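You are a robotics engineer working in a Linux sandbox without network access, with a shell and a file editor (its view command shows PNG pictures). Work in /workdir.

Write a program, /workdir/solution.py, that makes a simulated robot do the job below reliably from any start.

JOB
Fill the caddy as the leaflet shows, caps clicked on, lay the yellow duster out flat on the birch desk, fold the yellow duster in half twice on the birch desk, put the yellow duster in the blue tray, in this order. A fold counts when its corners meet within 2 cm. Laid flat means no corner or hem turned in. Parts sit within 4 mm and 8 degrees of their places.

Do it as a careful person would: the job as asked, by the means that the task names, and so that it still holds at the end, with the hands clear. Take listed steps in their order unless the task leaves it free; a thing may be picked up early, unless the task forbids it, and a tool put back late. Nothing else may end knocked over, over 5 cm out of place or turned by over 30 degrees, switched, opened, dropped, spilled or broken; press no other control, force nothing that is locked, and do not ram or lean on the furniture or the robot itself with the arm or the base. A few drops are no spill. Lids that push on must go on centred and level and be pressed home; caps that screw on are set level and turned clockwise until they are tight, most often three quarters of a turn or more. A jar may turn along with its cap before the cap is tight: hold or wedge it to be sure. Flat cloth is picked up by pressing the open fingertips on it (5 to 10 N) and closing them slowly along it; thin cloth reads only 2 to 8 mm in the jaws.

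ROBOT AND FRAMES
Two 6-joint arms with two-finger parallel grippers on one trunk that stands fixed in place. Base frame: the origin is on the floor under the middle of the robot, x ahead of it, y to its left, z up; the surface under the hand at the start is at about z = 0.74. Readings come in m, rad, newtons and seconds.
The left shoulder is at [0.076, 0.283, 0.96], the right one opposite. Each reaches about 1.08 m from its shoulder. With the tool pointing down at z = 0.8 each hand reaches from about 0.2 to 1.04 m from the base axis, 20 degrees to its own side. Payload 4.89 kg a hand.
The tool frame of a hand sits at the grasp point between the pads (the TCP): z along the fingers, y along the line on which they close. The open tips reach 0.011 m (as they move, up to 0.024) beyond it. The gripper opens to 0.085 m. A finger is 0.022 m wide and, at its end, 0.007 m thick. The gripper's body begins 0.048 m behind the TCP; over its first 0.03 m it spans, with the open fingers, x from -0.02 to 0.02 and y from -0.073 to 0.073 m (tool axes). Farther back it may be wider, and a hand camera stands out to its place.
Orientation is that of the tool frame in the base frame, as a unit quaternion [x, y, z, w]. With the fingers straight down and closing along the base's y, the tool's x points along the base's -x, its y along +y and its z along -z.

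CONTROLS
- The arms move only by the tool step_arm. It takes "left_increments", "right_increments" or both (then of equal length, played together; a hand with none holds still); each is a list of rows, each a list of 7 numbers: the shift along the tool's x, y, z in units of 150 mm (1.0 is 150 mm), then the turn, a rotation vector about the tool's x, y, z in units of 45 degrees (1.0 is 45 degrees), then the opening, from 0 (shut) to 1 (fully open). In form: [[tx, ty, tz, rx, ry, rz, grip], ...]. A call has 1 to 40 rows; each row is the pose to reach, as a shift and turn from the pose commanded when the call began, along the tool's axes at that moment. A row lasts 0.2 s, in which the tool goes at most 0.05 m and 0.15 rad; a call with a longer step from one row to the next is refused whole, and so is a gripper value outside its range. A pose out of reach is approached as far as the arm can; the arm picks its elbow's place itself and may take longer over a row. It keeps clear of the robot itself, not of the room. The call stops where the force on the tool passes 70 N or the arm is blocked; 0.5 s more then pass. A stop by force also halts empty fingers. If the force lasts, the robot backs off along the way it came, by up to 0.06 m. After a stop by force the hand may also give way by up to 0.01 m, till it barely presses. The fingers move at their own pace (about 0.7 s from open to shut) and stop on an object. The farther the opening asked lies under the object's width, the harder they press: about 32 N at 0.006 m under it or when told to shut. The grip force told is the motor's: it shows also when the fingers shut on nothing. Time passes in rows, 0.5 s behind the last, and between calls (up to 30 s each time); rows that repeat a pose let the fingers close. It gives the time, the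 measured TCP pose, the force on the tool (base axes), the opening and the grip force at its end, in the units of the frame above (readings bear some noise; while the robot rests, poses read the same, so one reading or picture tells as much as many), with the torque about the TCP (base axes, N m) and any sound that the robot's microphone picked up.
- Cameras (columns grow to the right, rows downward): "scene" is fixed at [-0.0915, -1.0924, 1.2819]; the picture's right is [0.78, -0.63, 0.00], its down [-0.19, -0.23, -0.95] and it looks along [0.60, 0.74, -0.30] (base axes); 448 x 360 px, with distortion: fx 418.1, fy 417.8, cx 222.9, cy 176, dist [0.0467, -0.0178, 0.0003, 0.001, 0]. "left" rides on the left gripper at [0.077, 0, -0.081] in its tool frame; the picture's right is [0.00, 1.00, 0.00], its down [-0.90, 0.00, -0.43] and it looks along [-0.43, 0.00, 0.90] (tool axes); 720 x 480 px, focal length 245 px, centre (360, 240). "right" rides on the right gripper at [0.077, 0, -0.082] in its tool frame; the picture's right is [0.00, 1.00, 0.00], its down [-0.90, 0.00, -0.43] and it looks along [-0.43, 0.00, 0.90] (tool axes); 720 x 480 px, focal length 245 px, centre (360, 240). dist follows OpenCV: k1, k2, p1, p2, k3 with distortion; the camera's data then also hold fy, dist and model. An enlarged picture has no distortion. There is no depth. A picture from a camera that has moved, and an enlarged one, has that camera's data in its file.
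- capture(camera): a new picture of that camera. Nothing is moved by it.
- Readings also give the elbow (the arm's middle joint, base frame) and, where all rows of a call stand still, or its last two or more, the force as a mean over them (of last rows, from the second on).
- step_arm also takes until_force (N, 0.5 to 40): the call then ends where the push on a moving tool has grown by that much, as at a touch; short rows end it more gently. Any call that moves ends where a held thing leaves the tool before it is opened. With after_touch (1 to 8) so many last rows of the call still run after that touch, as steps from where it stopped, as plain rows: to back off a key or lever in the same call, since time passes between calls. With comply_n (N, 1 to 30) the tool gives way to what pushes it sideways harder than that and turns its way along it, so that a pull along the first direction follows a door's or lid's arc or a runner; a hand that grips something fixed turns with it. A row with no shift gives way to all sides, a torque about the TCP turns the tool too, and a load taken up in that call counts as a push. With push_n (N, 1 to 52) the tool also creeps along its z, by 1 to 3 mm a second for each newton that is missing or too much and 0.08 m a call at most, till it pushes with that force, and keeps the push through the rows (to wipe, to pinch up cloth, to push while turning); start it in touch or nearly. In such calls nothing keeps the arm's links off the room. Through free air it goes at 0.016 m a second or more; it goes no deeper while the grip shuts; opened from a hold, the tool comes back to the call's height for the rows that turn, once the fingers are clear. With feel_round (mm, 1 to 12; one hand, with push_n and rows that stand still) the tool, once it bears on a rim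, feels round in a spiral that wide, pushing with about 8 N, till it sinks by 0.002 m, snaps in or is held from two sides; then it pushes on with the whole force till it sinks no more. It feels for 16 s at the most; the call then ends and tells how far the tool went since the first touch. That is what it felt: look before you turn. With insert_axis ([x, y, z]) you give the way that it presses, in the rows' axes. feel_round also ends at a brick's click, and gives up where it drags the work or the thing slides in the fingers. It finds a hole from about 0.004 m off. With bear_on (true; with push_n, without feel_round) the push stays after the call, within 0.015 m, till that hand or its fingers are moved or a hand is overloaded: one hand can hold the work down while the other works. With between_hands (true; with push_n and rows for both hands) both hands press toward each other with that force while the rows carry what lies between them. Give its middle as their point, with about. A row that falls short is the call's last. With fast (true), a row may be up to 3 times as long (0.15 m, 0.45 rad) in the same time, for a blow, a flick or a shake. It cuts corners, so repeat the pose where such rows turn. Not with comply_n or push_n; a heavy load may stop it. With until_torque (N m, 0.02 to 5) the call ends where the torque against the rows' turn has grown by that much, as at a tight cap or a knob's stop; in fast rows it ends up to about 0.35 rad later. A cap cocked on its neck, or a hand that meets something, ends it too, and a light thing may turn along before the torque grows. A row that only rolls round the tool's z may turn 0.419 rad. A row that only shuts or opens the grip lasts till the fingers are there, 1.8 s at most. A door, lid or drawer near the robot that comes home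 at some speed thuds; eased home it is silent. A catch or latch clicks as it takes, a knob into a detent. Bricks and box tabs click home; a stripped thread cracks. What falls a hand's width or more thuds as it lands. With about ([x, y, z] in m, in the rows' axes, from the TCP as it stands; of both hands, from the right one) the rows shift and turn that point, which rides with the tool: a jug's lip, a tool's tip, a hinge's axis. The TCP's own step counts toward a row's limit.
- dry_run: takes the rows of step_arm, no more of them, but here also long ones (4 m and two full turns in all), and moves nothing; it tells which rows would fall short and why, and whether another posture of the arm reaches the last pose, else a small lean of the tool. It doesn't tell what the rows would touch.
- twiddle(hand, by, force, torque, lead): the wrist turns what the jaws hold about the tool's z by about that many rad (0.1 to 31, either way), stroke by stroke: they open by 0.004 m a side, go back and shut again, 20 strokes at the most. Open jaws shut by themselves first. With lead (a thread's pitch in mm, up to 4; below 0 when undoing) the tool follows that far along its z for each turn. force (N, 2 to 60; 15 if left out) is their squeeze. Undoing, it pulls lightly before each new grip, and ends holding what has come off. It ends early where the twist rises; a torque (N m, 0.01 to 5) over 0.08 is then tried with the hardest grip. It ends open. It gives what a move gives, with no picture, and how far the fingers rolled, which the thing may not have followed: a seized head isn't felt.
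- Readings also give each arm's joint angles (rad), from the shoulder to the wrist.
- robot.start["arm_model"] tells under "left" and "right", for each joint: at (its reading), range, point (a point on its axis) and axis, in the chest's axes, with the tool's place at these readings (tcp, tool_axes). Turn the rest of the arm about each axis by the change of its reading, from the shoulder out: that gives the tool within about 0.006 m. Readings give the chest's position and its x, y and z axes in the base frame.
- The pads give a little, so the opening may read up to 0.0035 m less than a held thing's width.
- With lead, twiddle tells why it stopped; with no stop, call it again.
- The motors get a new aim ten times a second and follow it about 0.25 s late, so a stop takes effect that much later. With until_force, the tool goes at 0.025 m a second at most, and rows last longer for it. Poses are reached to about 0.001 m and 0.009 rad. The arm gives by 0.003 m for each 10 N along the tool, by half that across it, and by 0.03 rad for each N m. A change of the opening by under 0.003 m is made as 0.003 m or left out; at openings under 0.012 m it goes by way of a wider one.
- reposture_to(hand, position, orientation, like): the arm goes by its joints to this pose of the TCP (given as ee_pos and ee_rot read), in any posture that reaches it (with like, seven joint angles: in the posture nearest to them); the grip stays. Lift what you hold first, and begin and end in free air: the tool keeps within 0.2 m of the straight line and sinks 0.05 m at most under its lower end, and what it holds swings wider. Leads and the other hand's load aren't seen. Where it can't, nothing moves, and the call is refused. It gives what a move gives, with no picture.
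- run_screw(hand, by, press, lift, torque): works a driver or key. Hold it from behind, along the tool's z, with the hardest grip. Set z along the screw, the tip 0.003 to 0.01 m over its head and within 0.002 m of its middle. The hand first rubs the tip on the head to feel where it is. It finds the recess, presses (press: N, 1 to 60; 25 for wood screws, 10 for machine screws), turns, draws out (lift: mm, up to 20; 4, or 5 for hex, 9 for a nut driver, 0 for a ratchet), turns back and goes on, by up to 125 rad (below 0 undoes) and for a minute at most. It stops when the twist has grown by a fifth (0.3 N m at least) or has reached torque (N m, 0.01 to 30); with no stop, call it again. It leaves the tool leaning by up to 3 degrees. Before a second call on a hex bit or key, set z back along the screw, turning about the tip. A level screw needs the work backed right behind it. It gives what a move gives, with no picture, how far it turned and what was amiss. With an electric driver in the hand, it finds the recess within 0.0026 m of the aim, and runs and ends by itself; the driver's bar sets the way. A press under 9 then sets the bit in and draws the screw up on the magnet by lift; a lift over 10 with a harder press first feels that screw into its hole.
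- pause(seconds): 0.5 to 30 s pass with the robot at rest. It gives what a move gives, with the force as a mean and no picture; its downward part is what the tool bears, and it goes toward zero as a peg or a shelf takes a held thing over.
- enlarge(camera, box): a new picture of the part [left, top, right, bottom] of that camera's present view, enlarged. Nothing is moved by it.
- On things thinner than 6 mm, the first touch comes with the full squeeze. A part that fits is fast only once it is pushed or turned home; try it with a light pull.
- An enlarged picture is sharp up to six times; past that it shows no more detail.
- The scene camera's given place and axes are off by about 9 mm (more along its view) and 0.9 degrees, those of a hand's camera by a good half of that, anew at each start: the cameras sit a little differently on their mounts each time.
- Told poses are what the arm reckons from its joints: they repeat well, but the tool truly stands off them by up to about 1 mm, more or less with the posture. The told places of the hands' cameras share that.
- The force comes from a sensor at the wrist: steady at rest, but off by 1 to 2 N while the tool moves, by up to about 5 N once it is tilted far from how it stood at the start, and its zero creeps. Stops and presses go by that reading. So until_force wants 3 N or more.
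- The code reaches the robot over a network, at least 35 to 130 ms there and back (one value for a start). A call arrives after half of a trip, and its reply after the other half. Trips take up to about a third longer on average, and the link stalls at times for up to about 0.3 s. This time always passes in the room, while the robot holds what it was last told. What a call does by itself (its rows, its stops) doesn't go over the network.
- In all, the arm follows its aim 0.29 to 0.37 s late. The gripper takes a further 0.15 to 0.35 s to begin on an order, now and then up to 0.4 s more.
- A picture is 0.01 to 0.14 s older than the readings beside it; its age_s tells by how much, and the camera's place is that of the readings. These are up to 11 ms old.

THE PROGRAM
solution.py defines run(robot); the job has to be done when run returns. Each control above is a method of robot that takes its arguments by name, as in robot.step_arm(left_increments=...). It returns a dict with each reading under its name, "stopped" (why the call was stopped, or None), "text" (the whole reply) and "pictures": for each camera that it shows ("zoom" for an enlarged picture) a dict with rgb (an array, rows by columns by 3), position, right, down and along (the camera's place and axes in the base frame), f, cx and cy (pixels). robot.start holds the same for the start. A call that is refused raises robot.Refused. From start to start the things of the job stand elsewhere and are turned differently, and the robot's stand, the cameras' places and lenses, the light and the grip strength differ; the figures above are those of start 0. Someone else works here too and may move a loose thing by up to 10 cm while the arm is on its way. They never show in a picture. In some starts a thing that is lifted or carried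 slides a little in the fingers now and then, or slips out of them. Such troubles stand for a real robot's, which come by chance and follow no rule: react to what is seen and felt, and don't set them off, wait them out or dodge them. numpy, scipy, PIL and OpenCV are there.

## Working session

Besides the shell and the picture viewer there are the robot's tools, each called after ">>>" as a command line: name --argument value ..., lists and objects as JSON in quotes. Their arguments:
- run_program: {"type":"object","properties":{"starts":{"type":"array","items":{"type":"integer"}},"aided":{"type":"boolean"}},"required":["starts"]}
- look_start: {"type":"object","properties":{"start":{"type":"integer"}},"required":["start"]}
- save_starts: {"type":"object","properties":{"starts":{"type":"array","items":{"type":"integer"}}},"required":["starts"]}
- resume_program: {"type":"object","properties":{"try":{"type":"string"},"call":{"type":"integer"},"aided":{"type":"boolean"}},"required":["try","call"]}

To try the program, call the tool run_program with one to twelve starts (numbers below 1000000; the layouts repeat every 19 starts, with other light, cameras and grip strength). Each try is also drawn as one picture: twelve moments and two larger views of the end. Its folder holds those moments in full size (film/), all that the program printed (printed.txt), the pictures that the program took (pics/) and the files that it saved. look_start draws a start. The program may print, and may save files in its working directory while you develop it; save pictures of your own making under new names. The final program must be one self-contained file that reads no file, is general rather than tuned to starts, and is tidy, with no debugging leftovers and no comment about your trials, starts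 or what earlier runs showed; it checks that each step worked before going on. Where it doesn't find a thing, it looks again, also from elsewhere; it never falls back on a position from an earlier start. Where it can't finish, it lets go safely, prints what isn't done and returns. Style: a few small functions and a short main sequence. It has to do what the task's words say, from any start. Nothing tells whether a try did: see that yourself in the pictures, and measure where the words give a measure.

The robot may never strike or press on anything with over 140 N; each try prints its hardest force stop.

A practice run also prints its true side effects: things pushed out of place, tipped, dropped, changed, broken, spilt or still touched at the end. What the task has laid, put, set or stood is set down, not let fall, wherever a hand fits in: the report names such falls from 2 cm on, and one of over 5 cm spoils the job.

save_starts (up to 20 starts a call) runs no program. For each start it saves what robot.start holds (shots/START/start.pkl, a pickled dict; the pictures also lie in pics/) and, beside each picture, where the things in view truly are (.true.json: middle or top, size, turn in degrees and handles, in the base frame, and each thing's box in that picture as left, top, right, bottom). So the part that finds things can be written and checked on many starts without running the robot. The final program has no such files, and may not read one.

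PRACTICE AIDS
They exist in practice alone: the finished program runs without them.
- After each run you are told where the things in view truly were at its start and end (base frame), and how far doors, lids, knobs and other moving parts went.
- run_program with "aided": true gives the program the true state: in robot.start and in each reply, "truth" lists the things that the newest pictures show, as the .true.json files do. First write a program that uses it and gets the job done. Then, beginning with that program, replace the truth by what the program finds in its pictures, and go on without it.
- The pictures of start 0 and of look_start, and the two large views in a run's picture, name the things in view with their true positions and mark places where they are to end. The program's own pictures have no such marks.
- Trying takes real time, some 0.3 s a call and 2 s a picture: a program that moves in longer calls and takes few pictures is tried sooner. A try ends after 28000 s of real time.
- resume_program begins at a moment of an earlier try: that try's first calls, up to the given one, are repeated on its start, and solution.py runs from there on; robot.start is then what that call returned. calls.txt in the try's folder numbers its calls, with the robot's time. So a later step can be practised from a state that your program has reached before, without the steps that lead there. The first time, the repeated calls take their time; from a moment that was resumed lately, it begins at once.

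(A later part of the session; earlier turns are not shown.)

```bash
cd /workdir; cat src/g_cloth.py
```

```text
# ---------------------------------------------------------------- the duster

SIDE = 0.35
NIP, PINCH = 0.04, 0.05
PATIENCE = 1100
TOUCH = DESK + 0.026
CELL = 0.005
GRID = np.stack(np.meshgrid(np.arange(0.37, 0.95, CELL), np.arange(-0.5, 0.7, CELL), [DESK], indexing="ij"), -1)[:, :, 0]


@dataclass
class Tip:
    """A point of the duster's outline that juts out, the outline both ways from it, and how much it looks like a corner."""
    place: np.ndarray
    inward: np.ndarray
    angle: float
    ways: tuple
    corner: float

    def inset(self, gap):
        """How far in it is pinched; the wide pinch reaches past a corner that is turned in."""
        return 0.033 if gap == NIP else 0.042 if self.corner > 0.5 else 0.052

    def grip(self, gap):
        return Grip(self.place + self.inset(gap) * self.inward, self.inward, gap)


@dataclass
class Grip:
    """Where the cloth is pinched: a nip keeps to one layer of a heap, the wider pinch creases it less."""
    place: np.ndarray
    inward: np.ndarray
    gap: float = NIP


class Lane:
    """The clear strip of desk on which the duster is worked, and what stands beside it."""

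    def __init__(self, things):
        self.things, self.blocked = things, np.zeros(GRID.shape[:2], bool)
        self.middle, self.edge, self.margin, self.room = np.array([0.63, 0.06, DESK]), 0.42, 0.0, None

    def update(self, view):
        hidden = ndimage.binary_dilation(view.shows("yellow", GRID) > 0, iterations=3)
        self.blocked = ndimage.binary_opening(np.where(hidden, self.blocked, view.shows("birch", GRID) == 0), np.ones((5, 5)))
        self.room = ndimage.distance_transform_edt(~self.blocked) * CELL
        xs, ys = GRID[:, 0, X], GRID[0, :, Y]
        across = ndimage.distance_transform_edt(~self.blocked[(xs > 0.48) & (xs < 0.82)].any(0))
        best = np.argmax(across * (abs(ys - 0.06) < 0.13))
        self.edge = desk_edge(view, ys[best]) - self.margin
        self.middle = np.array([max(self.edge + 0.205, 0.62), ys[best], DESK])
        log('lane', r3(self.middle), across[best] * CELL, round(self.edge, 4))  # dev

    def distance(self, points):
        """Whatever is neither bare desk nor duster counts as 3 cm high."""
        cells = (points[:, :2] - GRID[0, 0, :2]).T / CELL
        return np.hypot(ndimage.map_coordinates(self.room, cells, order=1), np.maximum(points[:, Z] - DESK - 0.03, 0))

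    def admits(self, hand, hand_pose):
        return reaches(hand, lifted(hand_pose, 0.84)) and clearance(hand_pose, [self, *self.things]) > 0.005


def desk_edge(view, y):
    """The x at which the picture, beside the duster, turns most sharply from the floor to the lighter desk."""
    xs = np.arange(0.37, 0.48, 0.0005)
    points = np.stack(np.meshgrid(xs, y + np.linspace(-0.3, 0.3, 90), [DESK], indexing="ij"), -1)[:, :, 0]
    light = view.colours_at(points.reshape(-1, 3))[:, 0].reshape(len(xs), -1)
    bare = view.shows("yellow", points).max(0) < 1
    return xs[(ndimage.gaussian_filter1d(light, 3, axis=0, order=1) @ bare).argmax()]


def outline_of(view, colour, z):
    """The outline of the largest patch of this colour, anticlockwise, with a point every 2 mm."""
    mask = cv2.morphologyEx(view.mask(colour).astype(np.uint8), cv2.MORPH_CLOSE, np.ones((5, 5)))
    contours = cv2.findContours(mask, cv2.RETR_EXTERNAL, cv2.CHAIN_APPROX_NONE)[0]
    if not contours:
        return None
    points = view.on_plane(max(contours, key=cv2.contourArea)[:, 0] + 0.5, z)
    points = ndimage.gaussian_filter1d(points, 1.0, axis=0, mode="wrap")[::1 if area(points) > 0 else -1]
    closed = np.vstack([points, points[:1]])
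    along = np.r_[0, np.cumsum(norm(np.diff(closed, axis=0)))]
    return np.transpose([np.interp(np.arange(0, along[-1], 0.002), along, column) for column in closed.T])


def area(outline):
    return cv2.contourArea(outline[:, :2].astype(np.float32), True)


def straight_run(points):
    """How far the points go on nearly straight from the first: the index of the last of them."""
    for count in range(6, len(points) // 2):
        chord = points[count] - points[0]
        if abs(np.cross(unit(chord), points[:count] - points[0])[:, 2]).max() > 0.003 + 0.03 * norm(chord):
            break
    return int(((points[:count] - points[0]) @ unit(points[count * 2 // 3] - points[0])).argmax())


def bends_of(outline):
    """The inner angle at each point of the outline, and the direction that halves it."""
    ahead, behind = (unit(np.roll(outline, k, 0) - outline) for k in (-14, 14))
    return np.arctan2(np.cross(ahead, behind)[:, 2], (ahead * behind).sum(1)) % (2 * np.pi), unit(ahead + behind)


def tips_of(outline):
    tips, (angles, inwards) = [], bends_of(outline)
    for k in np.flatnonzero((angles == ndimage.minimum_filter1d(angles, 21, mode="wrap")) & (angles < 2.6)):
        ways = np.roll(outline, -k, 0), np.roll(outline, -k - 1, 0)[::-1]
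        edges = [way[:straight_run(way) + 1] for way in ways]
        first, second = (unit(edge[min(len(edge) - 1, 25)] - edge[min(len(edge) - 2, 3)]) for edge in edges)
        angle = np.arccos(first @ second)
        corner = np.exp(-((angle - np.pi / 2) / 0.2) ** 2) * min(1, min(map(len, edges)) / 30)
        tips.append(Tip(outline[k], inwards[k], angle, ways, corner))
    return tips


def pairs_of(tips, gap):
    """Pairs of grips with their worth: the two ends of a hem, a corner and a point along its edge, a corner and any tip."""
    for tip in tips:
        first = tip.grip(gap)
        for way, sense in zip(tip.ways, (1, -1)):
            edge = way[:straight_run(way) + 1]
            end = min(tips, key=lambda other: norm(other.place - edge[-1]))
            if norm(end.place - edge[-1]) < 0.025:
                edge = edge[:norm(edge - end.place).argmin() + 1]
            length = norm(edge[-1] - edge[0])
            if not 0.2 < length < 0.375:
                edge = way[:np.argmax(norm(way - tip.place) > 0.24) + 1]
            along = unit(edge[-1] - edge[max(0, len(edge) - 30)])
            across = sense * np.cross(UP, along)
            if 0.31 < length < 0.375 and end.angle < 2.0:
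                inward = unit(unit(across - along) + end.inward)
                second = Grip(edge[-1] + end.inset(gap) * inward, inward, gap)
                yield 2 * tip.corner + end.corner + (0.5 if length > 0.335 else -0.4), "hem", first, second
            if len(edge) > 1:
                turned_in = np.clip(min(SIDE - length, length - 0.215), 0, None) * (end.corner > 0.5)
                second = Grip(edge[-1] - (gap / 2 + turned_in) * along + (gap - 0.01) * across, across, gap)
                worth, kind = (2 * tip.corner, "part") if 0.2 < length < 0.375 else (1.5 * tip.corner - 0.4, "side")
                yield worth + length, kind, first, second
        for other in tips:
            if 0.2 < norm(other.place - tip.place) < 0.42:
                diagonal = unit(other.place - tip.place) @ tip.inward > 0.985
                yield 1.5 * tip.corner - 0.35 - 0.5 * diagonal, "any", first, other.grip(gap)


def line_of(poses):
    """The middle of the line between the two hands, its angle from the y axis and its length."""
    between = (poses["left"] - poses["right"])[:2]
    return (poses["left"] + poses["right"])[:3] / 2, wrap(heading(between) - np.pi / 2), norm(between)


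def swung(poses, middle, z, slant=0.0, width=None, lean=0.0):
    """The two hands moved as one, so that the line between them has this middle, height and slant."""
    _, old_slant, old_width = line_of(poses)
    half = (width or old_width) / 2 * towards(slant + np.pi / 2)
    return {hand: pose(np.r_[middle[:2], z] + SIDES[hand] * half, p[YAW] + slant - old_slant, p[GAP], (0, -lean))
            for hand, p in poses.items()}


def apart(poses):
    """The gap between the two hands and their cameras, seen from above."""
    left, right = ([p[:3], p[:3] + 0.065 * attitude(p).apply([1, 0, 0])] for p in poses.values())
    return min(norm((a - b)[:2]) for a in left for b in right) - 0.125


def under_forearm(hand, place, other):
    """Whether a hand at `other` would stand in the way of the arm that reaches to `place`."""
    forward, offset = unit((place - (0.06, 0.42 * SIDES[hand], 0)) * (1, 1, 0)), other - place
    return offset @ forward < 0.08 and -SIDES[hand] * np.cross(forward, offset)[2] < 0.11 + 0.05 * (offset @ forward < -0.05)


def by_hand(*grips):
    return dict(zip(SIDES, sorted(grips, key=lambda grip: -grip.place[Y])))


def poses_at(grip):
    """The hand's poses over a grip at which the fingers close along its direction."""
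    yaws = (heading(grip.inward) + np.pi / 2) % np.pi + np.pi * np.arange(-2, 2)
    return [pose((*grip.place[:2], TOUCH + 0.003), yaw, grip.gap) for yaw in sorted(yaws, key=abs)]


def hands_for(lane, grips, way):
    """Poses of the two hands at their grips from which they can go the way; None if there are none."""
    places = [grip.place for grip in grips.values()]
    if under_forearm("left", *places) or under_forearm("right", *places[::-1]):
        return None
    choices = [[p for p in poses_at(grips[hand]) if lane.admits(hand, p)] for hand in SIDES]
    options = [dict(zip(SIDES, pair)) for pair in product(*choices)]
    for poses in sorted(options, key=lambda poses: -min(apart(poses), 0.06)):
        if apart(poses) > 0 and all(lane.admits(hand, step[hand]) for step in way(poses) for hand in SIDES):
            return poses


def together(arms, steps, **options):
    return arms.move(**{hand: [step[hand] for step in steps] for hand in steps[0]}, **options)


def touch_down(arms, poses):
    """Set the fingertips on the cloth. False where something else is in the way."""
    floor = {hand: but(p, z=DESK + fingertip(p[GAP])) for hand, p in poses.items()}
    if not together(arms, [{hand: but(p, z=z) for hand, p in poses.items()} for z in (max(0.8, min(arms.aim[h][Z] for h in poses)), 0.795)]):
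        return False
    together(arms, [floor], step=0.005, until_force=7)
    return all(arms.aim[hand][Z] < floor[hand][Z] + 0.024 for hand in poses)


def work_fingers(arms, shifts, gap, push):
    """Open or close the fingers slowly while their tips press on the cloth, each hand shifting by its shift."""
    start = {hand: arms.aim[hand] for hand in shifts}
    steps = []
    for part in (0, 0, *np.linspace(0, 1, 1 + round(max(abs(p[GAP] - gap) for p in start.values()) / 0.005)), 1):
        gaps = {hand: p[GAP] + (gap - p[GAP]) * part for hand, p in start.items()}
        steps.append({h: but(p, shifts[h] * part + UP * (fingertip(gaps[h]) - fingertip(p[GAP])), gap=gaps[h]) for h, p in start.items()})
    together(arms, steps, push_n=push)


def pinch(arms, poses, inwards, tries=3, push=8):
    """Pinch up a pleat; a hand with an inward direction keeps its inner finger still. True if all hands hold."""
    together(arms, [{hand: but(p, z=0.89) for hand, p in poses.items()}])
    for attempt in range(tries):
        if not touch_down(arms, poses):
            return False
        work_fingers(arms, {hand: inwards[hand] * p[GAP] / 2 for hand, p in poses.items()}, 0.0, push)
        together(arms, [{hand: but(arms.aim[hand], 0.006 * UP) for hand in poses}])
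        log('PINCH', attempt, [(h[0], arms.now[h + '_opening'], arms.now[h + '_grasp_force']) for h in poses])  # dev
        poses = {h: but(p, 0.004 * inwards[h], gap=p[GAP] + 0.01) for h, p in poses.items() if arms.now[h + "_opening"] < 0.0017}
        if not poses:
            return True
    return False


def let_go(arms):
    """Open the hands and lift them off the desk."""
    for attempt in range(3):
        low = {hand: but(p, gap=max(PINCH, p[GAP])) for hand, p in arms.aim.items() if p[Z] < 0.88 or p[GAP] < 0.01}
        if not low or together(arms, [low, {hand: lifted(p, 0.89) for hand, p in low.items()}]):
            return


def make_way(arms, hand):
    """Before the right hand works alone, the left one leaves its lookout."""
    if hand == "right":
        arms.move(left=[pose((0.5, 0.5, 1.1))])


def look_down(arms, middle):
    let_go(arms)
    together(arms, [{"left": pose((middle[X] - 0.02, middle[Y], 1.14)), "right": pose((0.5, middle[Y] - 0.4, 1.0), gap=PINCH)}])
    return arms.look([144, 0, 576, 288])


def shove(arms, start, start_yaw, end, end_yaw, aside=None):
    """Press open fingertips on the cloth and shove and turn it over the desk.

    The left hand does it alone, or it stands `aside` from the middle, in axes that turn along, and the right one opposite.
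    """
    def hands_at(part, heights):
        place, yaw = (1 - part) * start[:2] + part * end[:2], (1 - part) * start_yaw + part * end_yaw
        offset = Rotation.from_rotvec(UP * yaw).apply(aside or (0, 0, 0))
        return {hand: pose(np.r_[place, z] + SIDES[hand] * offset, yaw) for hand, z in heights.items()}

    above = hands_at(0, dict.fromkeys(SIDES if aside else ["left"], 0.89))
    if together(arms, [above]) and touch_down(arms, above):
        heights = {hand: arms.aim[hand][Z] for hand in above}
        parts = np.linspace(0, 1, 2 + int(abs(end_yaw - start_yaw) / 0.13))
        together(arms, [hands_at(part, heights) for part in (0, *parts, 1)], step=0.015, push_n=8)


def turn_across(arms, lane, outline, first, second):
    """Shove the duster to the lane's middle and turn it till the grips lie side by side.

    Gives the turn, or None where it is too small for two hands.
    """
    angle = -wrap(2 * heading(first.place - second.place) - np.pi) / 2
    contour = outline[:, :2].astype(np.float32)
    moments = cv2.moments(contour)
    middle = np.array([moments["m10"], moments["m01"]]) / moments["m00"]
    if all(cv2.pointPolygonTest(contour, middle + out * towards((np.pi - angle) / 2)[:2], False) > 0 for out in (-0.15, 0.15)):
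        shove(arms, middle, -angle / 2, lane.middle, angle / 2, (0, 0.1, 0))
        return Rotation.from_rotvec(UP * angle)


def trail_out(arms, lane, outline):
    """Lift the duster by one point and trail it over the desk, so that its lowest corner comes to lie alone."""
    grips = [Grip(tip.place + 0.028 * tip.inward, tip.inward) for tip in RANDOM.permutation(tips_of(outline))]
    options = [(hand, grip, p) for grip in grips for hand in SIDES for p in poses_at(grip) if lane.admits(hand, p)]
    grip = Grip(0.7 * outline.mean(0) + 0.3 * RANDOM.choice(outline), towards(RANDOM.uniform(0, np.pi)))
    options += [(hand, grip, p) for hand in SIDES for p in poses_at(grip) if reaches(hand, p) and clearance(p, lane.things) > 0.005]
    if not options:
        raise Trouble("the duster lies where no hand can take it")
    hand, grip, start = options[0]
    log('  pair 0 trail', hand, r3(grip.place[:2]))  # dev
    make_way(arms, hand)
    drawn = towards(0.8 * SIDES[hand])
    if held := pinch(arms, {hand: start}, {hand: grip.inward}):
        top, end, lean = lane.middle - 0.19 * drawn, lane.middle + 0.19 * drawn, 0.6 * np.cross(drawn * (1, -1, 0), UP)
        way = (top, 1.2, lean), (top, 1.2, lean), (top, 1.14, lean), (end - 0.06 * drawn, 0.81, (0, 0)), (end, TOUCH + 0.012, (0, 0))
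        arms.move(**{hand: [but(arms.aim[hand], z=0.92)] + [pose((*place[:2], z), 0.0, 0.0, lean) for place, z, lean in way]})
    return drawn if held else None


def spread(arms, lane, first, second, slack):
    """Lift the duster by a corner and a second grip, let it hang free and draw it out with the held hem leading.

    Gives the way it was drawn, or None where the hands can't take it so.
    """
    grips = by_hand(first, second)
    normal = np.cross(grips["left"].place - grips["right"].place, UP)
    homeward = not slack and (first.inward + second.inward) @ normal > 0
    drawn, lean = towards(np.pi * homeward), 0.75 * homeward

    def way(poses):
        width = min(line_of(poses)[2], 0.32)
        middle = lane.middle + (0, np.sign((first.place - second.place)[Y]) * max(0, 0.275 - width) / 2, 0)
        return [swung(poses, middle + along * drawn, z, 0, width, lean * (z > 1)) for along, z in
                ((-0.195, 1.13), (-0.195, 1.09), (0.06, 0.82), (0.14, TOUCH + 0.024), (0.125, TOUCH + 0.002))]

    if not (poses := hands_for(lane, grips, way)):
        return None
    if not pinch(arms, poses, {hand: grip.inward for hand, grip in grips.items()}):
        return 0 * drawn
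    held, top = dict(arms.aim), line_of(way(poses)[0])[0]
    middle, slant, width = line_of(held)
    width = min(width, 0.32)
    together(arms, [swung(held, middle, 0.82, slant, width)] + [
        swung(held, middle + (top - middle) * part, 0.84 + 0.29 * min(1, 1.4 * part), slant * (1 - part), width, lean * part)
        for part in (0.25, 0.5, 0.75, 1, 1, 1)])
    if slack and width < 0.31:
        together(arms, [swung(held, top, 1.13, 0, min(0.32, width + 0.1))], step=0.004, until_force=3)
        held = swung(held, top, 1.13, 0, line_of(arms.aim)[2] - 0.006)
    log('HANG', homeward, round(width, 3), round(line_of(held)[2], 3), [(arms.now[h + '_opening'], arms.now[h + '_grasp_force']) for h in SIDES])  # dev
    together(arms, way(held)[1:-1])
    together(arms, way(held)[-1:], step=0.004, until_force=8)
    outward = {hand: -(first.gap / 2 + 0.009) * towards(heading(grip.inward) - slant) for hand, grip in grips.items()}
    work_fingers(arms, {hand: 0.012 * drawn + outward[hand] for hand in grips}, first.gap + 0.01, 5)
    return drawn


def corners_of(outline):
    """Where the sides of a four-sided outline cross: at the near right, far right, far left and near left."""
    rough = cv2.boxPoints(cv2.minAreaRect(outline[:, :2].astype(np.float32)))
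    marks = np.sort([norm(outline[:, :2] - corner).argmin() for corner in rough])
    lines = []
    for start, end in zip(marks, np.r_[marks[1:], marks[0] + len(outline)]):
        side = outline[np.linspace(start, end, 41)[3:-3].astype(int) % len(outline), :2]
        normal = np.linalg.svd(side - side.mean(0))[2][1]
        lines.append(np.r_[normal, -normal @ side.mean(0)])
    crossings = np.cross(np.roll(lines, 1, 0), lines)
    corners = np.c_[crossings[:, :2] / (crossings[:, 2:] + 1e-9), np.full(4, DESK)]
    return np.roll(corners, -corners.sum(1).argmin(), 0)


def missing(outline):
    """How far the outline stays from each of its corners; a blunt corner counts for more."""
    distances = norm((outline[:, None] - corners_of(outline))[..., :2])
    angles = np.where(distances < distances.min(0) + 0.02, bends_of(outline)[0][:, None], np.pi).min(0)
    return distances.min(0) + 0.014 * np.maximum(angles - 1.85, 0)


def is_sheet(outline, length, width, slack):
    """Whether the outline is that of a rectangle, so long and so wide, with its corners out."""
    corners, size = corners_of(outline), 1.011 * np.array([length, width] * 2)
    sides, excess = norm(np.roll(corners, -1, 0) - corners), (area(outline) - size[0] * size[1]) / size.max()
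    log('sheet', r3(sides, 4), r3(missing(outline)), round(area(outline) / length / width, 3), r3(corners[:, :2]))  # dev
    return max(*abs(sides - size), *missing(outline), abs(excess) / 1.2) < slack


def axis_of(corners):
    return unit(corners[1] - corners[0] + corners[2] - corners[3])


def see_cloth(arms, lane):
    for shift in ((0, 0, 0), (-0.1, 0.2, 0), (-0.1, -0.2, 0)):
        view = look_down(arms, lane.middle + shift)
        lane.update(view)
        outline = outline_of(view, "yellow", DESK + 0.003)
        d = true('yellow duster'); SEEN[0] += 1; snap(view, f'look{SEEN[0]}'); log('LOOK', SEEN[0], 'call', CALLS[0], 't', arms.now['t'], d and (d['lies_open'], d['top_z'], d['own_corners']))  # dev
        if outline is not None:
            pickle.dump((outline, d, np.clip(view.rgb, 0, 255).astype(np.uint8), view.eye, view.axes, view.f, view.centre), open(f'o{SEEN[0]}.pkl', 'wb'))  # dev
            return outline
    raise Trouble("the duster wasn't found")


def open_out(arms, lane, outline, drawn, stale, may_turn=True):
    """One step toward a flat duster, by the most promising grips; the staler the work, the freer the choice."""
    tips, gap = tips_of(outline), PINCH if area(outline) > 0.7 * SIDE ** 2 else NIP
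    log('  tips', stale, [(r3(t.place[:2]), round(np.degrees(t.angle)), round(t.corner, 2)) for t in tips])  # dev
    if drawn is None or not tips:
        return trail_out(arms, lane, outline)
    min(tips, key=lambda tip: tip.place @ drawn).corner += 0.4 * norm(drawn)
    pairs = sorted((pair for pair in pairs_of(tips, gap) if pair[0] > 0.3), key=lambda pair: (0.3 + 0.3 * stale) * RANDOM.random() - pair[0])
    for worth, kind, first, second in pairs:
        if may_turn and pairs[0][0] > max(2, worth + 0.5):
            may_turn = False
            if (turn := turn_across(arms, lane, outline, *pairs[0][2:])) is not None:
                log('  pair', round(pairs[0][0], 2), 'rot', r3(pairs[0][2].place[:2]), r3(pairs[0][3].place[:2]))  # dev
                return open_out(arms, lane, see_cloth(arms, lane), turn.apply(drawn), stale, False)
        if (result := spread(arms, lane, first, second, kind in ("side", "any"))) is not None:
            log('  pair', round(worth, 2), kind, r3(first.place[:2]), r3(second.place[:2]))  # dev
            return result
    return trail_out(arms, lane, outline)


def faults_of(outline):
    """Each corner with the way to the middle, and how far the cloth falls short of a full square there."""
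    corners, box = corners_of(outline), cv2.boxPoints(cv2.minAreaRect(outline[:, :2].astype(np.float32)))
    return list(zip(corners, unit(corners.mean(0) - corners), missing(outline) + norm(corners[:, None, :2] - box).min(1) / 2))


def brush_corners(arms, lane, outline):
    """Brush outward just over the cloth, so that corners that are turned up fall open. Gives the new outline."""
    for k in range(4):
        corner, inward, fault = faults_of(outline)[k]
        hand, grip = "left" if inward[Y] < 0 else "right", Grip(corner + 0.01 * inward, inward, 0.012)
        ends = [but(p, z=DESK + fingertip(p[GAP]) + 0.0045) for p in poses_at(grip) if lane.admits(hand, p)]
        if 0.011 < fault < 0.055 and ends:
            start = but(ends[0], (0.02 + 1.4 * fault) * inward)
            make_way(arms, hand)
            if arms.move(**{hand: [but(start, z=0.89), but(start, z=0.785)]}):
                arms.move(**{hand: [start, start, ends[0], but(ends[0], -0.004 * UP)]}, step=0.005, until_force=7)
            log('BRUSHED', hand, r3(corner), round(fault, 3))  # dev
            arms.move(**{hand: [but(arms.aim[hand], z=0.89)]})
            outline = see_cloth(arms, lane)
    return outline


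def draw_over_edge(arms, lane, outline):
    """Shove the worst corner well over the desk's edge, where what is tucked under falls open, and draw the duster back."""
    _, inward, fault = max(faults_of(outline), key=lambda fault: fault[2])
    corners, overhang = corners_of(outline), np.clip(0.025 + 1.4 * fault, 0.05, 0.08)
    log('SCRAPE', r3(inward), [round(f[2], 3) for f in faults_of(outline)])  # dev
    if inward[X] < 0 and fault > 0.016:
        angle = -np.sign(inward[Y]) * np.pi / 2 - heading(axis_of(corners))
        shove(arms, corners.mean(0), -angle / 2, lane.middle, angle / 2, (0, 0.1, 0))
        corners = corners_of(see_cloth(arms, lane))
    along, edge = axis_of(corners), np.array([lane.edge, lane.middle[Y], DESK])
    shove(arms, corners[[0, 3]].mean(0) + (overhang + 0.03) * along, heading(along), edge + (0.03, 0, 0), 0.0, (0, 0.11, 0))
    let_go(arms)
    shove(arms, edge + (0.28 - overhang, 0, 0), 0.0, edge + (0.33, 0, 0), 0.0, (0, 0.11, 0))
    return see_cloth(arms, lane)


def dress(arms, lane, outline, slack):
    """Bring out the corners of a duster that is nearly flat, and draw it smooth. Gives its outline."""
    for work, good in zip((brush_corners, draw_over_edge) * 2, (0.009, 0.009, slack, slack)):
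        if is_sheet(outline, SIDE, SIDE, 0.05) and not is_sheet(outline, SIDE, SIDE, good):
            outline = work(arms, lane, outline)
    return outline


def lay_flat(arms, lane, drawn):
    """Open the duster out till it lies flat and square in the lane. A corner is looked for at the end it was `drawn` from."""
    widest, stale, slack = 0.0, 0, 0.0125
    while arms.now["t"] < PATIENCE:
        outline = see_cloth(arms, lane)
        corners, share = corners_of(outline), area(outline) / SIDE ** 2
        if share > 0.94 and norm(corners.mean(0) - lane.middle) < 0.08 and abs(heading(axis_of(corners))) < 0.2:
            outline = dress(arms, lane, outline, slack)
            if is_sheet(outline, SIDE, SIDE, slack):
                return
            slack = min(slack + 0.001, 0.018)
        widest, stale = (share, 0) if share > 1.1 * widest else (widest, stale + 1)
        if stale > (3 if widest < 0.75 else 6):
            drawn, widest, stale = None, 0.0, 0
        elif share > 0.9:
            drawn = np.zeros(3)
        drawn = open_out(arms, lane, outline, drawn, stale * (0.3 if share > 0.9 else 1))
    raise Trouble("the duster couldn't be laid flat and folded")
```

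```bash
cd /workdir; cat src/d_arms.py src/e_survey.py; grep -n "def find_part" -B3 -A45 src/c_models.py; cat tools/smoke.py
```

```text
# ---------------------------------------------------------------- the arms

JAW = 0.085
SIDES = {"left": 1, "right": -1}
FINGERS_DOWN = Rotation.from_quat([0, 1, 0, 0])


def pose(place, yaw=0.0, gap=JAW, lean=(0.0, 0.0)):
    """A hand's place, lean (a level rotation vector), yaw and opening. At yaw 0 the camera is on the robot's side."""
    return np.r_[place[:3], lean[:2], yaw, gap].astype(float)


def but(old, shift=(0, 0, 0), z=None, gap=None):
    new = old + np.r_[shift, np.zeros(4)]
    new[Z], new[GAP] = new[Z] if z is None else z, new[GAP] if gap is None else gap
    return new


def attitude(hand_pose):
    return Rotation.from_rotvec(np.r_[hand_pose[3:5], 0]) * Rotation.from_rotvec(UP * hand_pose[YAW]) * FINGERS_DOWN


def pose_of(place, turn, gap):
    down = turn.apply(UP)
    lean = unit(np.cross(-UP, down)) * np.arccos(np.clip(-down[2], -1, 1))
    return pose(place, (Rotation.from_rotvec(-lean) * turn * FINGERS_DOWN.inv()).as_rotvec()[2], gap, lean)


def reaches(hand, hand_pose):
    """Whether the wrist stays within the arm's length and off the shoulder, and the last joint within its range."""
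    wrist = hand_pose[:3] - 0.242 * attitude(hand_pose).apply(UP) - (0.06, 0.42 * SIDES[hand], 0.96)
    out = np.sqrt(max(norm(wrist[:2]) ** 2 - 0.127 ** 2, 0))
    swing = heading(wrist) + SIDES[hand] * np.arctan2(0.127, out)
    within = out > 0.23 and np.hypot(out, wrist[2] + 0.1) < 0.9 and np.hypot(out - 0.1, wrist[2] + 0.1) < 0.795
    return within and abs(hand_pose[YAW] - swing) < 2.95


def fingertip(gap):
    """How far the fingertips reach beyond the TCP."""
    return 0.024 - 0.013 * (gap / JAW) ** 2


def hand_shape(gap):
    """Balls (x, y, z and radius, in the tool's frame) that cover the fingers, the gripper's body and its camera."""
    tip, inner = fingertip(gap), gap / 2
    finger = [(x, inner + 0.004, z, 0.004) for x in (-0.007, 0, 0.007) for z in np.arange(tip - 0.004, -0.016, -0.006)]
    finger += [(x, inner + 0.01, tip - 0.042, 0.01) for x in (-0.005, 0.005)] + [(0, inner + 0.016, tip - 0.06, 0.017)]
    finger += [(0, y, -0.068, 0.02) for y in (0.012, 0.032, 0.053)]
    body = [(0, 0, z, 0.045) for z in (-0.122, -0.16, -0.2, -0.25)] + [(0.05, 0, -0.11, 0.025), (0.083, 0, -0.097, 0.03)]
    return np.vstack([finger, np.multiply(finger, (1, -1, 1, 1)), body])


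def clearance(hand_pose, things):
    """The least distance from the hand to the things."""
    balls = hand_shape(hand_pose[GAP])
    centres = hand_pose[:3] + attitude(hand_pose).apply(balls[:, :3])
    return min([(thing.distance(centres) - balls[:, 3]).min() for thing in things], default=1.0)


class Arms:
    """Moves the hands along poses given in the base frame."""

    def __init__(self, robot):
        self.robot, self.now, self.snapped = robot, robot.start, False
        if 'left_ee_pos' not in self.now: self.now = robot.pause(seconds=0.5)  # dev
        self.aim = {hand: self.read(hand) for hand in SIDES}

    def read(self, hand):
        return pose_of(self.now[hand + "_ee_pos"], Rotation.from_quat(self.now[hand + "_ee_rot"]), self.now[hand + "_opening"])

    def force(self, hand):
        return np.array(self.now[hand + "_contact_force"])

    def paths(self, ways, step):
        """The ways of the hands, cut into steps that a row allows."""
        ways = {hand: np.vstack([self.aim[hand], way]) for hand, way in ways.items()}
        legs = np.array([np.diff(way, axis=0) for way in ways.values()])
        counts = np.maximum(norm(legs[..., :3]) / step, (norm(legs[..., 3:5]) + abs(legs[..., YAW])) / 0.145).max(0).astype(int) + 1
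        marks = np.concatenate([k + np.arange(1, count + 1) / count for k, count in enumerate(counts)])
        return {hand: np.c_[np.transpose([np.interp(marks, np.arange(len(way)), column) for column in way.T[:GAP]]),
                            way[np.ceil(marks - 1e-9).astype(int), GAP]] for hand, way in ways.items()}

    def rows(self, paths):
        rows = {}
        for hand, path in paths.items():
            start, back = self.aim[hand][:3], attitude(self.aim[hand]).inv()
            rows[hand + "_increments"] = [np.r_[back.apply(p[:3] - start) / 0.15, (back * attitude(p)).as_rotvec() / (np.pi / 4),
                                                np.clip(p[GAP] / JAW, 0, 1)].tolist() for p in path]
        return rows

    def move(self, step=0.045, **options):
        """Follow the poses listed for `left` and `right`. False where the move was stopped or fell short."""
        paths = self.paths({hand: options.pop(hand) for hand in SIDES if hand in options}, step)
        while True:
            left_over = min(map(len, paths.values()))
            turned = np.max([norm(p[:, 3:5] - self.aim[h][3:5]) + abs(p[:, YAW] - self.aim[h][YAW]) for h, p in paths.items()], axis=0)
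            count = min(40, left_over, np.r_[turned > 2.9, True].argmax())
            self.now = self.robot.step_arm(**self.rows({hand: path[:count] for hand, path in paths.items()}), **options)
            arrived, self.snapped = not self.now["stopped"], self.snapped or "heard: snap" in self.now["text"]
            for hand, path in paths.items():
                wanted, reached = path[count - 1], but(self.read(hand), gap=path[count - 1][GAP])
                reached[YAW] = wanted[YAW] + wrap(reached[YAW] - wanted[YAW])
                off = max(norm((reached - wanted)[:3]), 0.13 * norm((reached - wanted)[3:]))
                note(self, hand, count, wanted, reached)  # dev
                pressing = norm(self.force(hand)) > 6 and not self.now["stopped"] and "push_n" not in options
                self.aim[hand] = wanted if pressing else reached if off > 0.0015 else (wanted + reached) / 2
                arrived = arrived and ("push_n" in options or off < 0.015)
            if not arrived or count == left_over:
                return arrived
            paths = self.paths({hand: path[count:] for hand, path in paths.items()}, step)

    def look(self, box=None):
        reply = self.robot.enlarge(camera="left", box=[int(v) for v in box]) if box else self.robot.capture(camera="left")
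        TRUTH[:] = reply.get('truth', TRUTH)  # dev
        return View(reply["pictures"]["zoom" if box else "left"], self.read("left")[:3], attitude(self.read("left")))

    def look_at(self, point, size):
        """An enlarged picture that shows `size` metres round the point."""
        x, y, z = attitude(self.aim["left"]).inv().apply(point - self.aim["left"][:3]) - CAMERA
        depth = max(0.9 * z - 0.43 * x, 0.05)
        half = np.clip(245 * size / 2 / depth, 40, 240) * np.array([1.5, 1])
        middle = np.clip((360, 240) + 245 * np.array([y, -0.9 * x - 0.43 * z]) / depth, half, (720, 480) - half)
        return self.look([*(middle - half), *(middle + half)])


# ---------------------------------------------------------------- filling the caddy

WIDE = [150, 0, 570, 280]
LOOKOUTS = (0.59, 0.41), (0.6, 0.55), (0.57, 0.28), (0.7, 0.4), (0.5, 0.47), (0.62, 0.12)


def park(arms, y=-0.4):
    arms.move(right=[but(arms.aim["right"], z=max(arms.aim["right"][Z], 0.85)), pose((0.5, y, 1.05))])


def circle(arms, middle, turn=0.0):
    """Three views from high up, of the desk round `middle`."""
    views = []
    for yaw in (1.4 + turn, turn, turn - 1.4):
        place = np.r_[middle[:2], 1.11] - 0.05 * towards(yaw)
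        arms.move(left=[but(arms.aim["left"], z=max(arms.aim["left"][Z], 0.95)), pose(place, yaw)])
        views.append(arms.look(WIDE))
    return views


def meet_caddy(arms):
    """Learn the desk's colour, find the caddy and, on it, how the camera sits on the hand."""
    for middle in ((0.62, 0.35), (0.62, 0.15), (0.6, 0.55), (0.66, 0.35)):
        arms.move(left=[pose((*middle, 1.12))])
        view = arms.look([120, 0, 600, 320])
        desk = view.colours_at(np.c_[RANDOM.uniform((0.47, 0.0), (0.85, 0.55), (3000, 2)), np.full(3000, DESK)])
        View.birch = np.median(desk[(desk[:, 0] > 1.05 * desk[:, 2]) & (desk[:, 2] > 0.5 * desk[:, 1])], axis=0)
        caddy = find_caddy(view, (0.02, 0.02, 0.02, 0, 0, 0.2))
        if caddy:
            views = []
            for z, yaw in ((1.04, 1.3), (0.92, 1.6), (0.92, 0.0), (0.92, -1.6), (1.04, -1.3)):
                arms.move(left=[pose((*caddy.middle[:2], z), yaw)] * 2)
                views.append(arms.look_at(caddy.middle, 0.21))
            if caddy := calibrate(views):
                return caddy
    raise Trouble("the caddy wasn't found")


def explain(views, things):
    for view in views:
        for thing in things:
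            if isinstance(thing, Caddy):
                view.explain(thing.hull(0.006), ("dark", "brown"))
            else:
                view.explain(thing.hull(0.002), {*thing.solid.paints, "dark"} - {None})


def survey(arms, bench, attempt=0):
    """Find all parts that are not yet in the caddy; each attempt looks from elsewhere."""
    views = bench.views = circle(arms, LOOKOUTS[attempt % len(LOOKOUTS)], 0.4 * (attempt % 2))
    bench.loose.clear()
    explain(views, bench.things())
    for solid in (BLOWER, MISTER, TUBE, BRUSH, BLUE_CAP, GREEN_CAP):
        if solid not in bench.placed and (part := find_part(solid, views, bench.things())):
            bench.loose[solid] = part
            explain(views, [part])
            compare('survey', part)  # dev


260-    return total / seen
261-
262-
263:def find_part(solid, views, others, expected=None):
264-    """Search the views for a part that rests on the desk or the board in any attitude, and fit it."""
265-    key = solid.paints.index(solid.key)
266-    key_level = solid.heights[key:key + 2].mean()
267-
268-    def placed(guesses):
269-        axes = Rotation.from_rotvec(np.c_[guesses[:, 2:], np.zeros(len(guesses))]).apply(UP)
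270-        depth = (solid.radii * norm(axes[:, :2])[:, None] - (solid.heights - key_level) * axes[:, 2:]).max(1)
271-        return np.c_[guesses[:, :2], DESK + 0.003 + depth] - axes * key_level, axes
272-
273-    spots = coloured_spots(views, solid.key, DESK + 0.01, DESK + 0.01 + key_level)
274-    if spots is None:
275-        return None
276-    starts = []
277-    for most in (0.0, 0.5, 1.7):
278-        guesses = np.c_[spots[:, :2], RANDOM.uniform(-most, most, (len(spots), 2))]
279-        starts.append(climb(lambda g: likeness(solid, *placed(g), views), guesses, np.array([0.004, 0.004, 0.1 * most, 0.1 * most])))
280-    lying = [towards(angle)[:2] * np.pi / 2 for angle in np.arange(0, 3, 0.52)] if solid in CAPS else [-starts[-1][2:]]
281-    starts += [np.r_[starts[-1][:2], tipped] for tipped in lying]
282-    parts = [Part(solid, foot, axis) for foot, axis in zip(*placed(np.array(starts)))] + [expected] * bool(expected)
283-    fits = [rated(part, views, others) for part in parts]
284-    part, rating = max(fits, key=lambda fit: fit[1])
285-    log('find', solid.name, [(round(f[1], 2), round(np.degrees(f[0].tilt))) for f in fits])  # dev
286-    if rating < 0.8:
287-        return None
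288-    return mouth_down(part, views) if solid in CAPS else part
289-
290-
291-def rated(part, views, others, **options):
292-    """The part fitted to the views, and how well its outline and its colours then agree with them (2 at best)."""
293-    part, met = refine(part, views, others, **options)
294-    return part, met + likeness(part.solid, part.foot[None], part.axis[None], views)[0]
295-
296-
297-def mouth_down(cap, views):
298-    """The cap with its foot at its open end, which looks darker than the closed one."""
299-    def brightness(cap):
300-        view = max(views, key=lambda view: unit(cap.foot - view.eye) @ cap.axis)
301-        (points,), (facings,), _ = cap.solid.skin(cap.foot[None], cap.axis[None])
302-        facings, sight = unit(facings), unit(view.eye - cap.foot)
303-        end, side = norm(points - cap.foot) < 0.008, (abs(facings @ cap.axis) < 0.1) & (facings @ sight > 0.1)
304-        if -sight @ cap.axis < 0.15 or not side.any():
305-            return 0.65
306-        return view.colours_at(points[end]).mean() / view.colours_at(points[side]).mean() / (0.85 - 0.6 * cap.axis[Z])
307-
308-    log('mouth', r3([brightness(cap), brightness(Part(cap.solid, cap.at(cap.solid.length), -cap.axis))], 2))  # dev
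exec(open('/workdir/tools/off.py').read())
import collections
class Fake:
    def __init__(s):
        s.P={'left':(np.array([.5,.3,1.1]),FINGERS_DOWN),'right':(np.array([.5,-.3,1.1]),FINGERS_DOWN)}; s.g={'left':.085,'right':.085}; s.t=0; s.start=s.reply()
    def reply(s):
        r={'t':s.t,'stopped':None,'text':''}
        for h,(p,R) in s.P.items(): r.update({h+'_ee_pos':p.tolist(),h+'_ee_rot':R.as_quat().tolist(),h+'_opening':max(s.g[h],.002),h+'_contact_force':[0,0,0],h+'_grasp_force':0})
        return r
    def step_arm(s,**k):
        for h in SIDES:
            if h+'_increments' in k:
                rows=np.array(k[h+'_increments']); assert 1<=len(rows)<=40
                d=np.diff(np.vstack([np.zeros(3),rows[:,:3]*.15]),axis=0); assert norm(d).max()<=.0501,norm(d).max()
                Rs=Rotation.from_rotvec(np.vstack([np.zeros(3),rows[:,3:6]*np.pi/4])); assert (Rs[:-1].inv()*Rs[1:]).magnitude().max()<=.1501
                p,R=s.P[h]; s.P[h]=(p+R.apply(rows[-1,:3]*.15),R*Rs[-1]); s.g[h]=rows[-1,6]*.085; n=len(rows)
        s.t+=.2*n+.5; return s.reply()
kinds=collections.Counter(); said=[]
def log(*a):
    if a[0].startswith('  pair'): said.append(a[2] if len(a)>2 and a[0]=='  pair' else 'trail')
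def state(*a): pass
def gaps(*a): pass
if __name__=='__main__':
  for c in load(sys.argv[1:])[::12]:
    if not os.path.exists(f"{c['dir']}/o{c['k']}.pkl"): continue
    lane,o,v=scene(c); arms=Arms(Fake()); see_cloth=lambda a,l:o; said.clear()
    open_out(arms,lane,o,towards(0),0); kinds[tuple(said)]+=1
  print(kinds)
  sq=lambda a,b,x0:np.array([[x0,.06-b/2,DESK],[x0+a,.06-b/2,DESK],[x0+a,.06+b/2,DESK],[x0,.06+b/2,DESK]])
  arms=Arms(Fake()); print(fold_over(arms,lane,sq(.35,.35,lane.edge-.021)),arms.now["t"])
  def log(*a): print(*a)
  side_look=lambda *a:None
  import pickle
  for f in ('041_start19/o0','041_start19/o8','041_start19/o11','041_start19/o21'):
    o=pickle.load(open(f'/workdir/runs/{f}.pkl','rb'))[0]; see_cloth=lambda a,l:o
    lane.room[:]=1; lane.things=[]; arms=Arms(Fake()); dress(arms,lane,o,0.009); print('t',arms.now['t'])
  turn_right(arms,sq(.175,.35,.55),lane.middle,(-0.055,0.085,0)); print(arms.aim,arms.now['t'])
  turn_right(arms,sq(.175,.175,.55),lane.middle); print(arms.aim,arms.now['t'])
  see_sheet=lambda *a:sq(.35,.35,.45)
  try: at_edge(arms,lane,SIDE,SIDE,fold_over)
  except Rumpled: print('ok')
```

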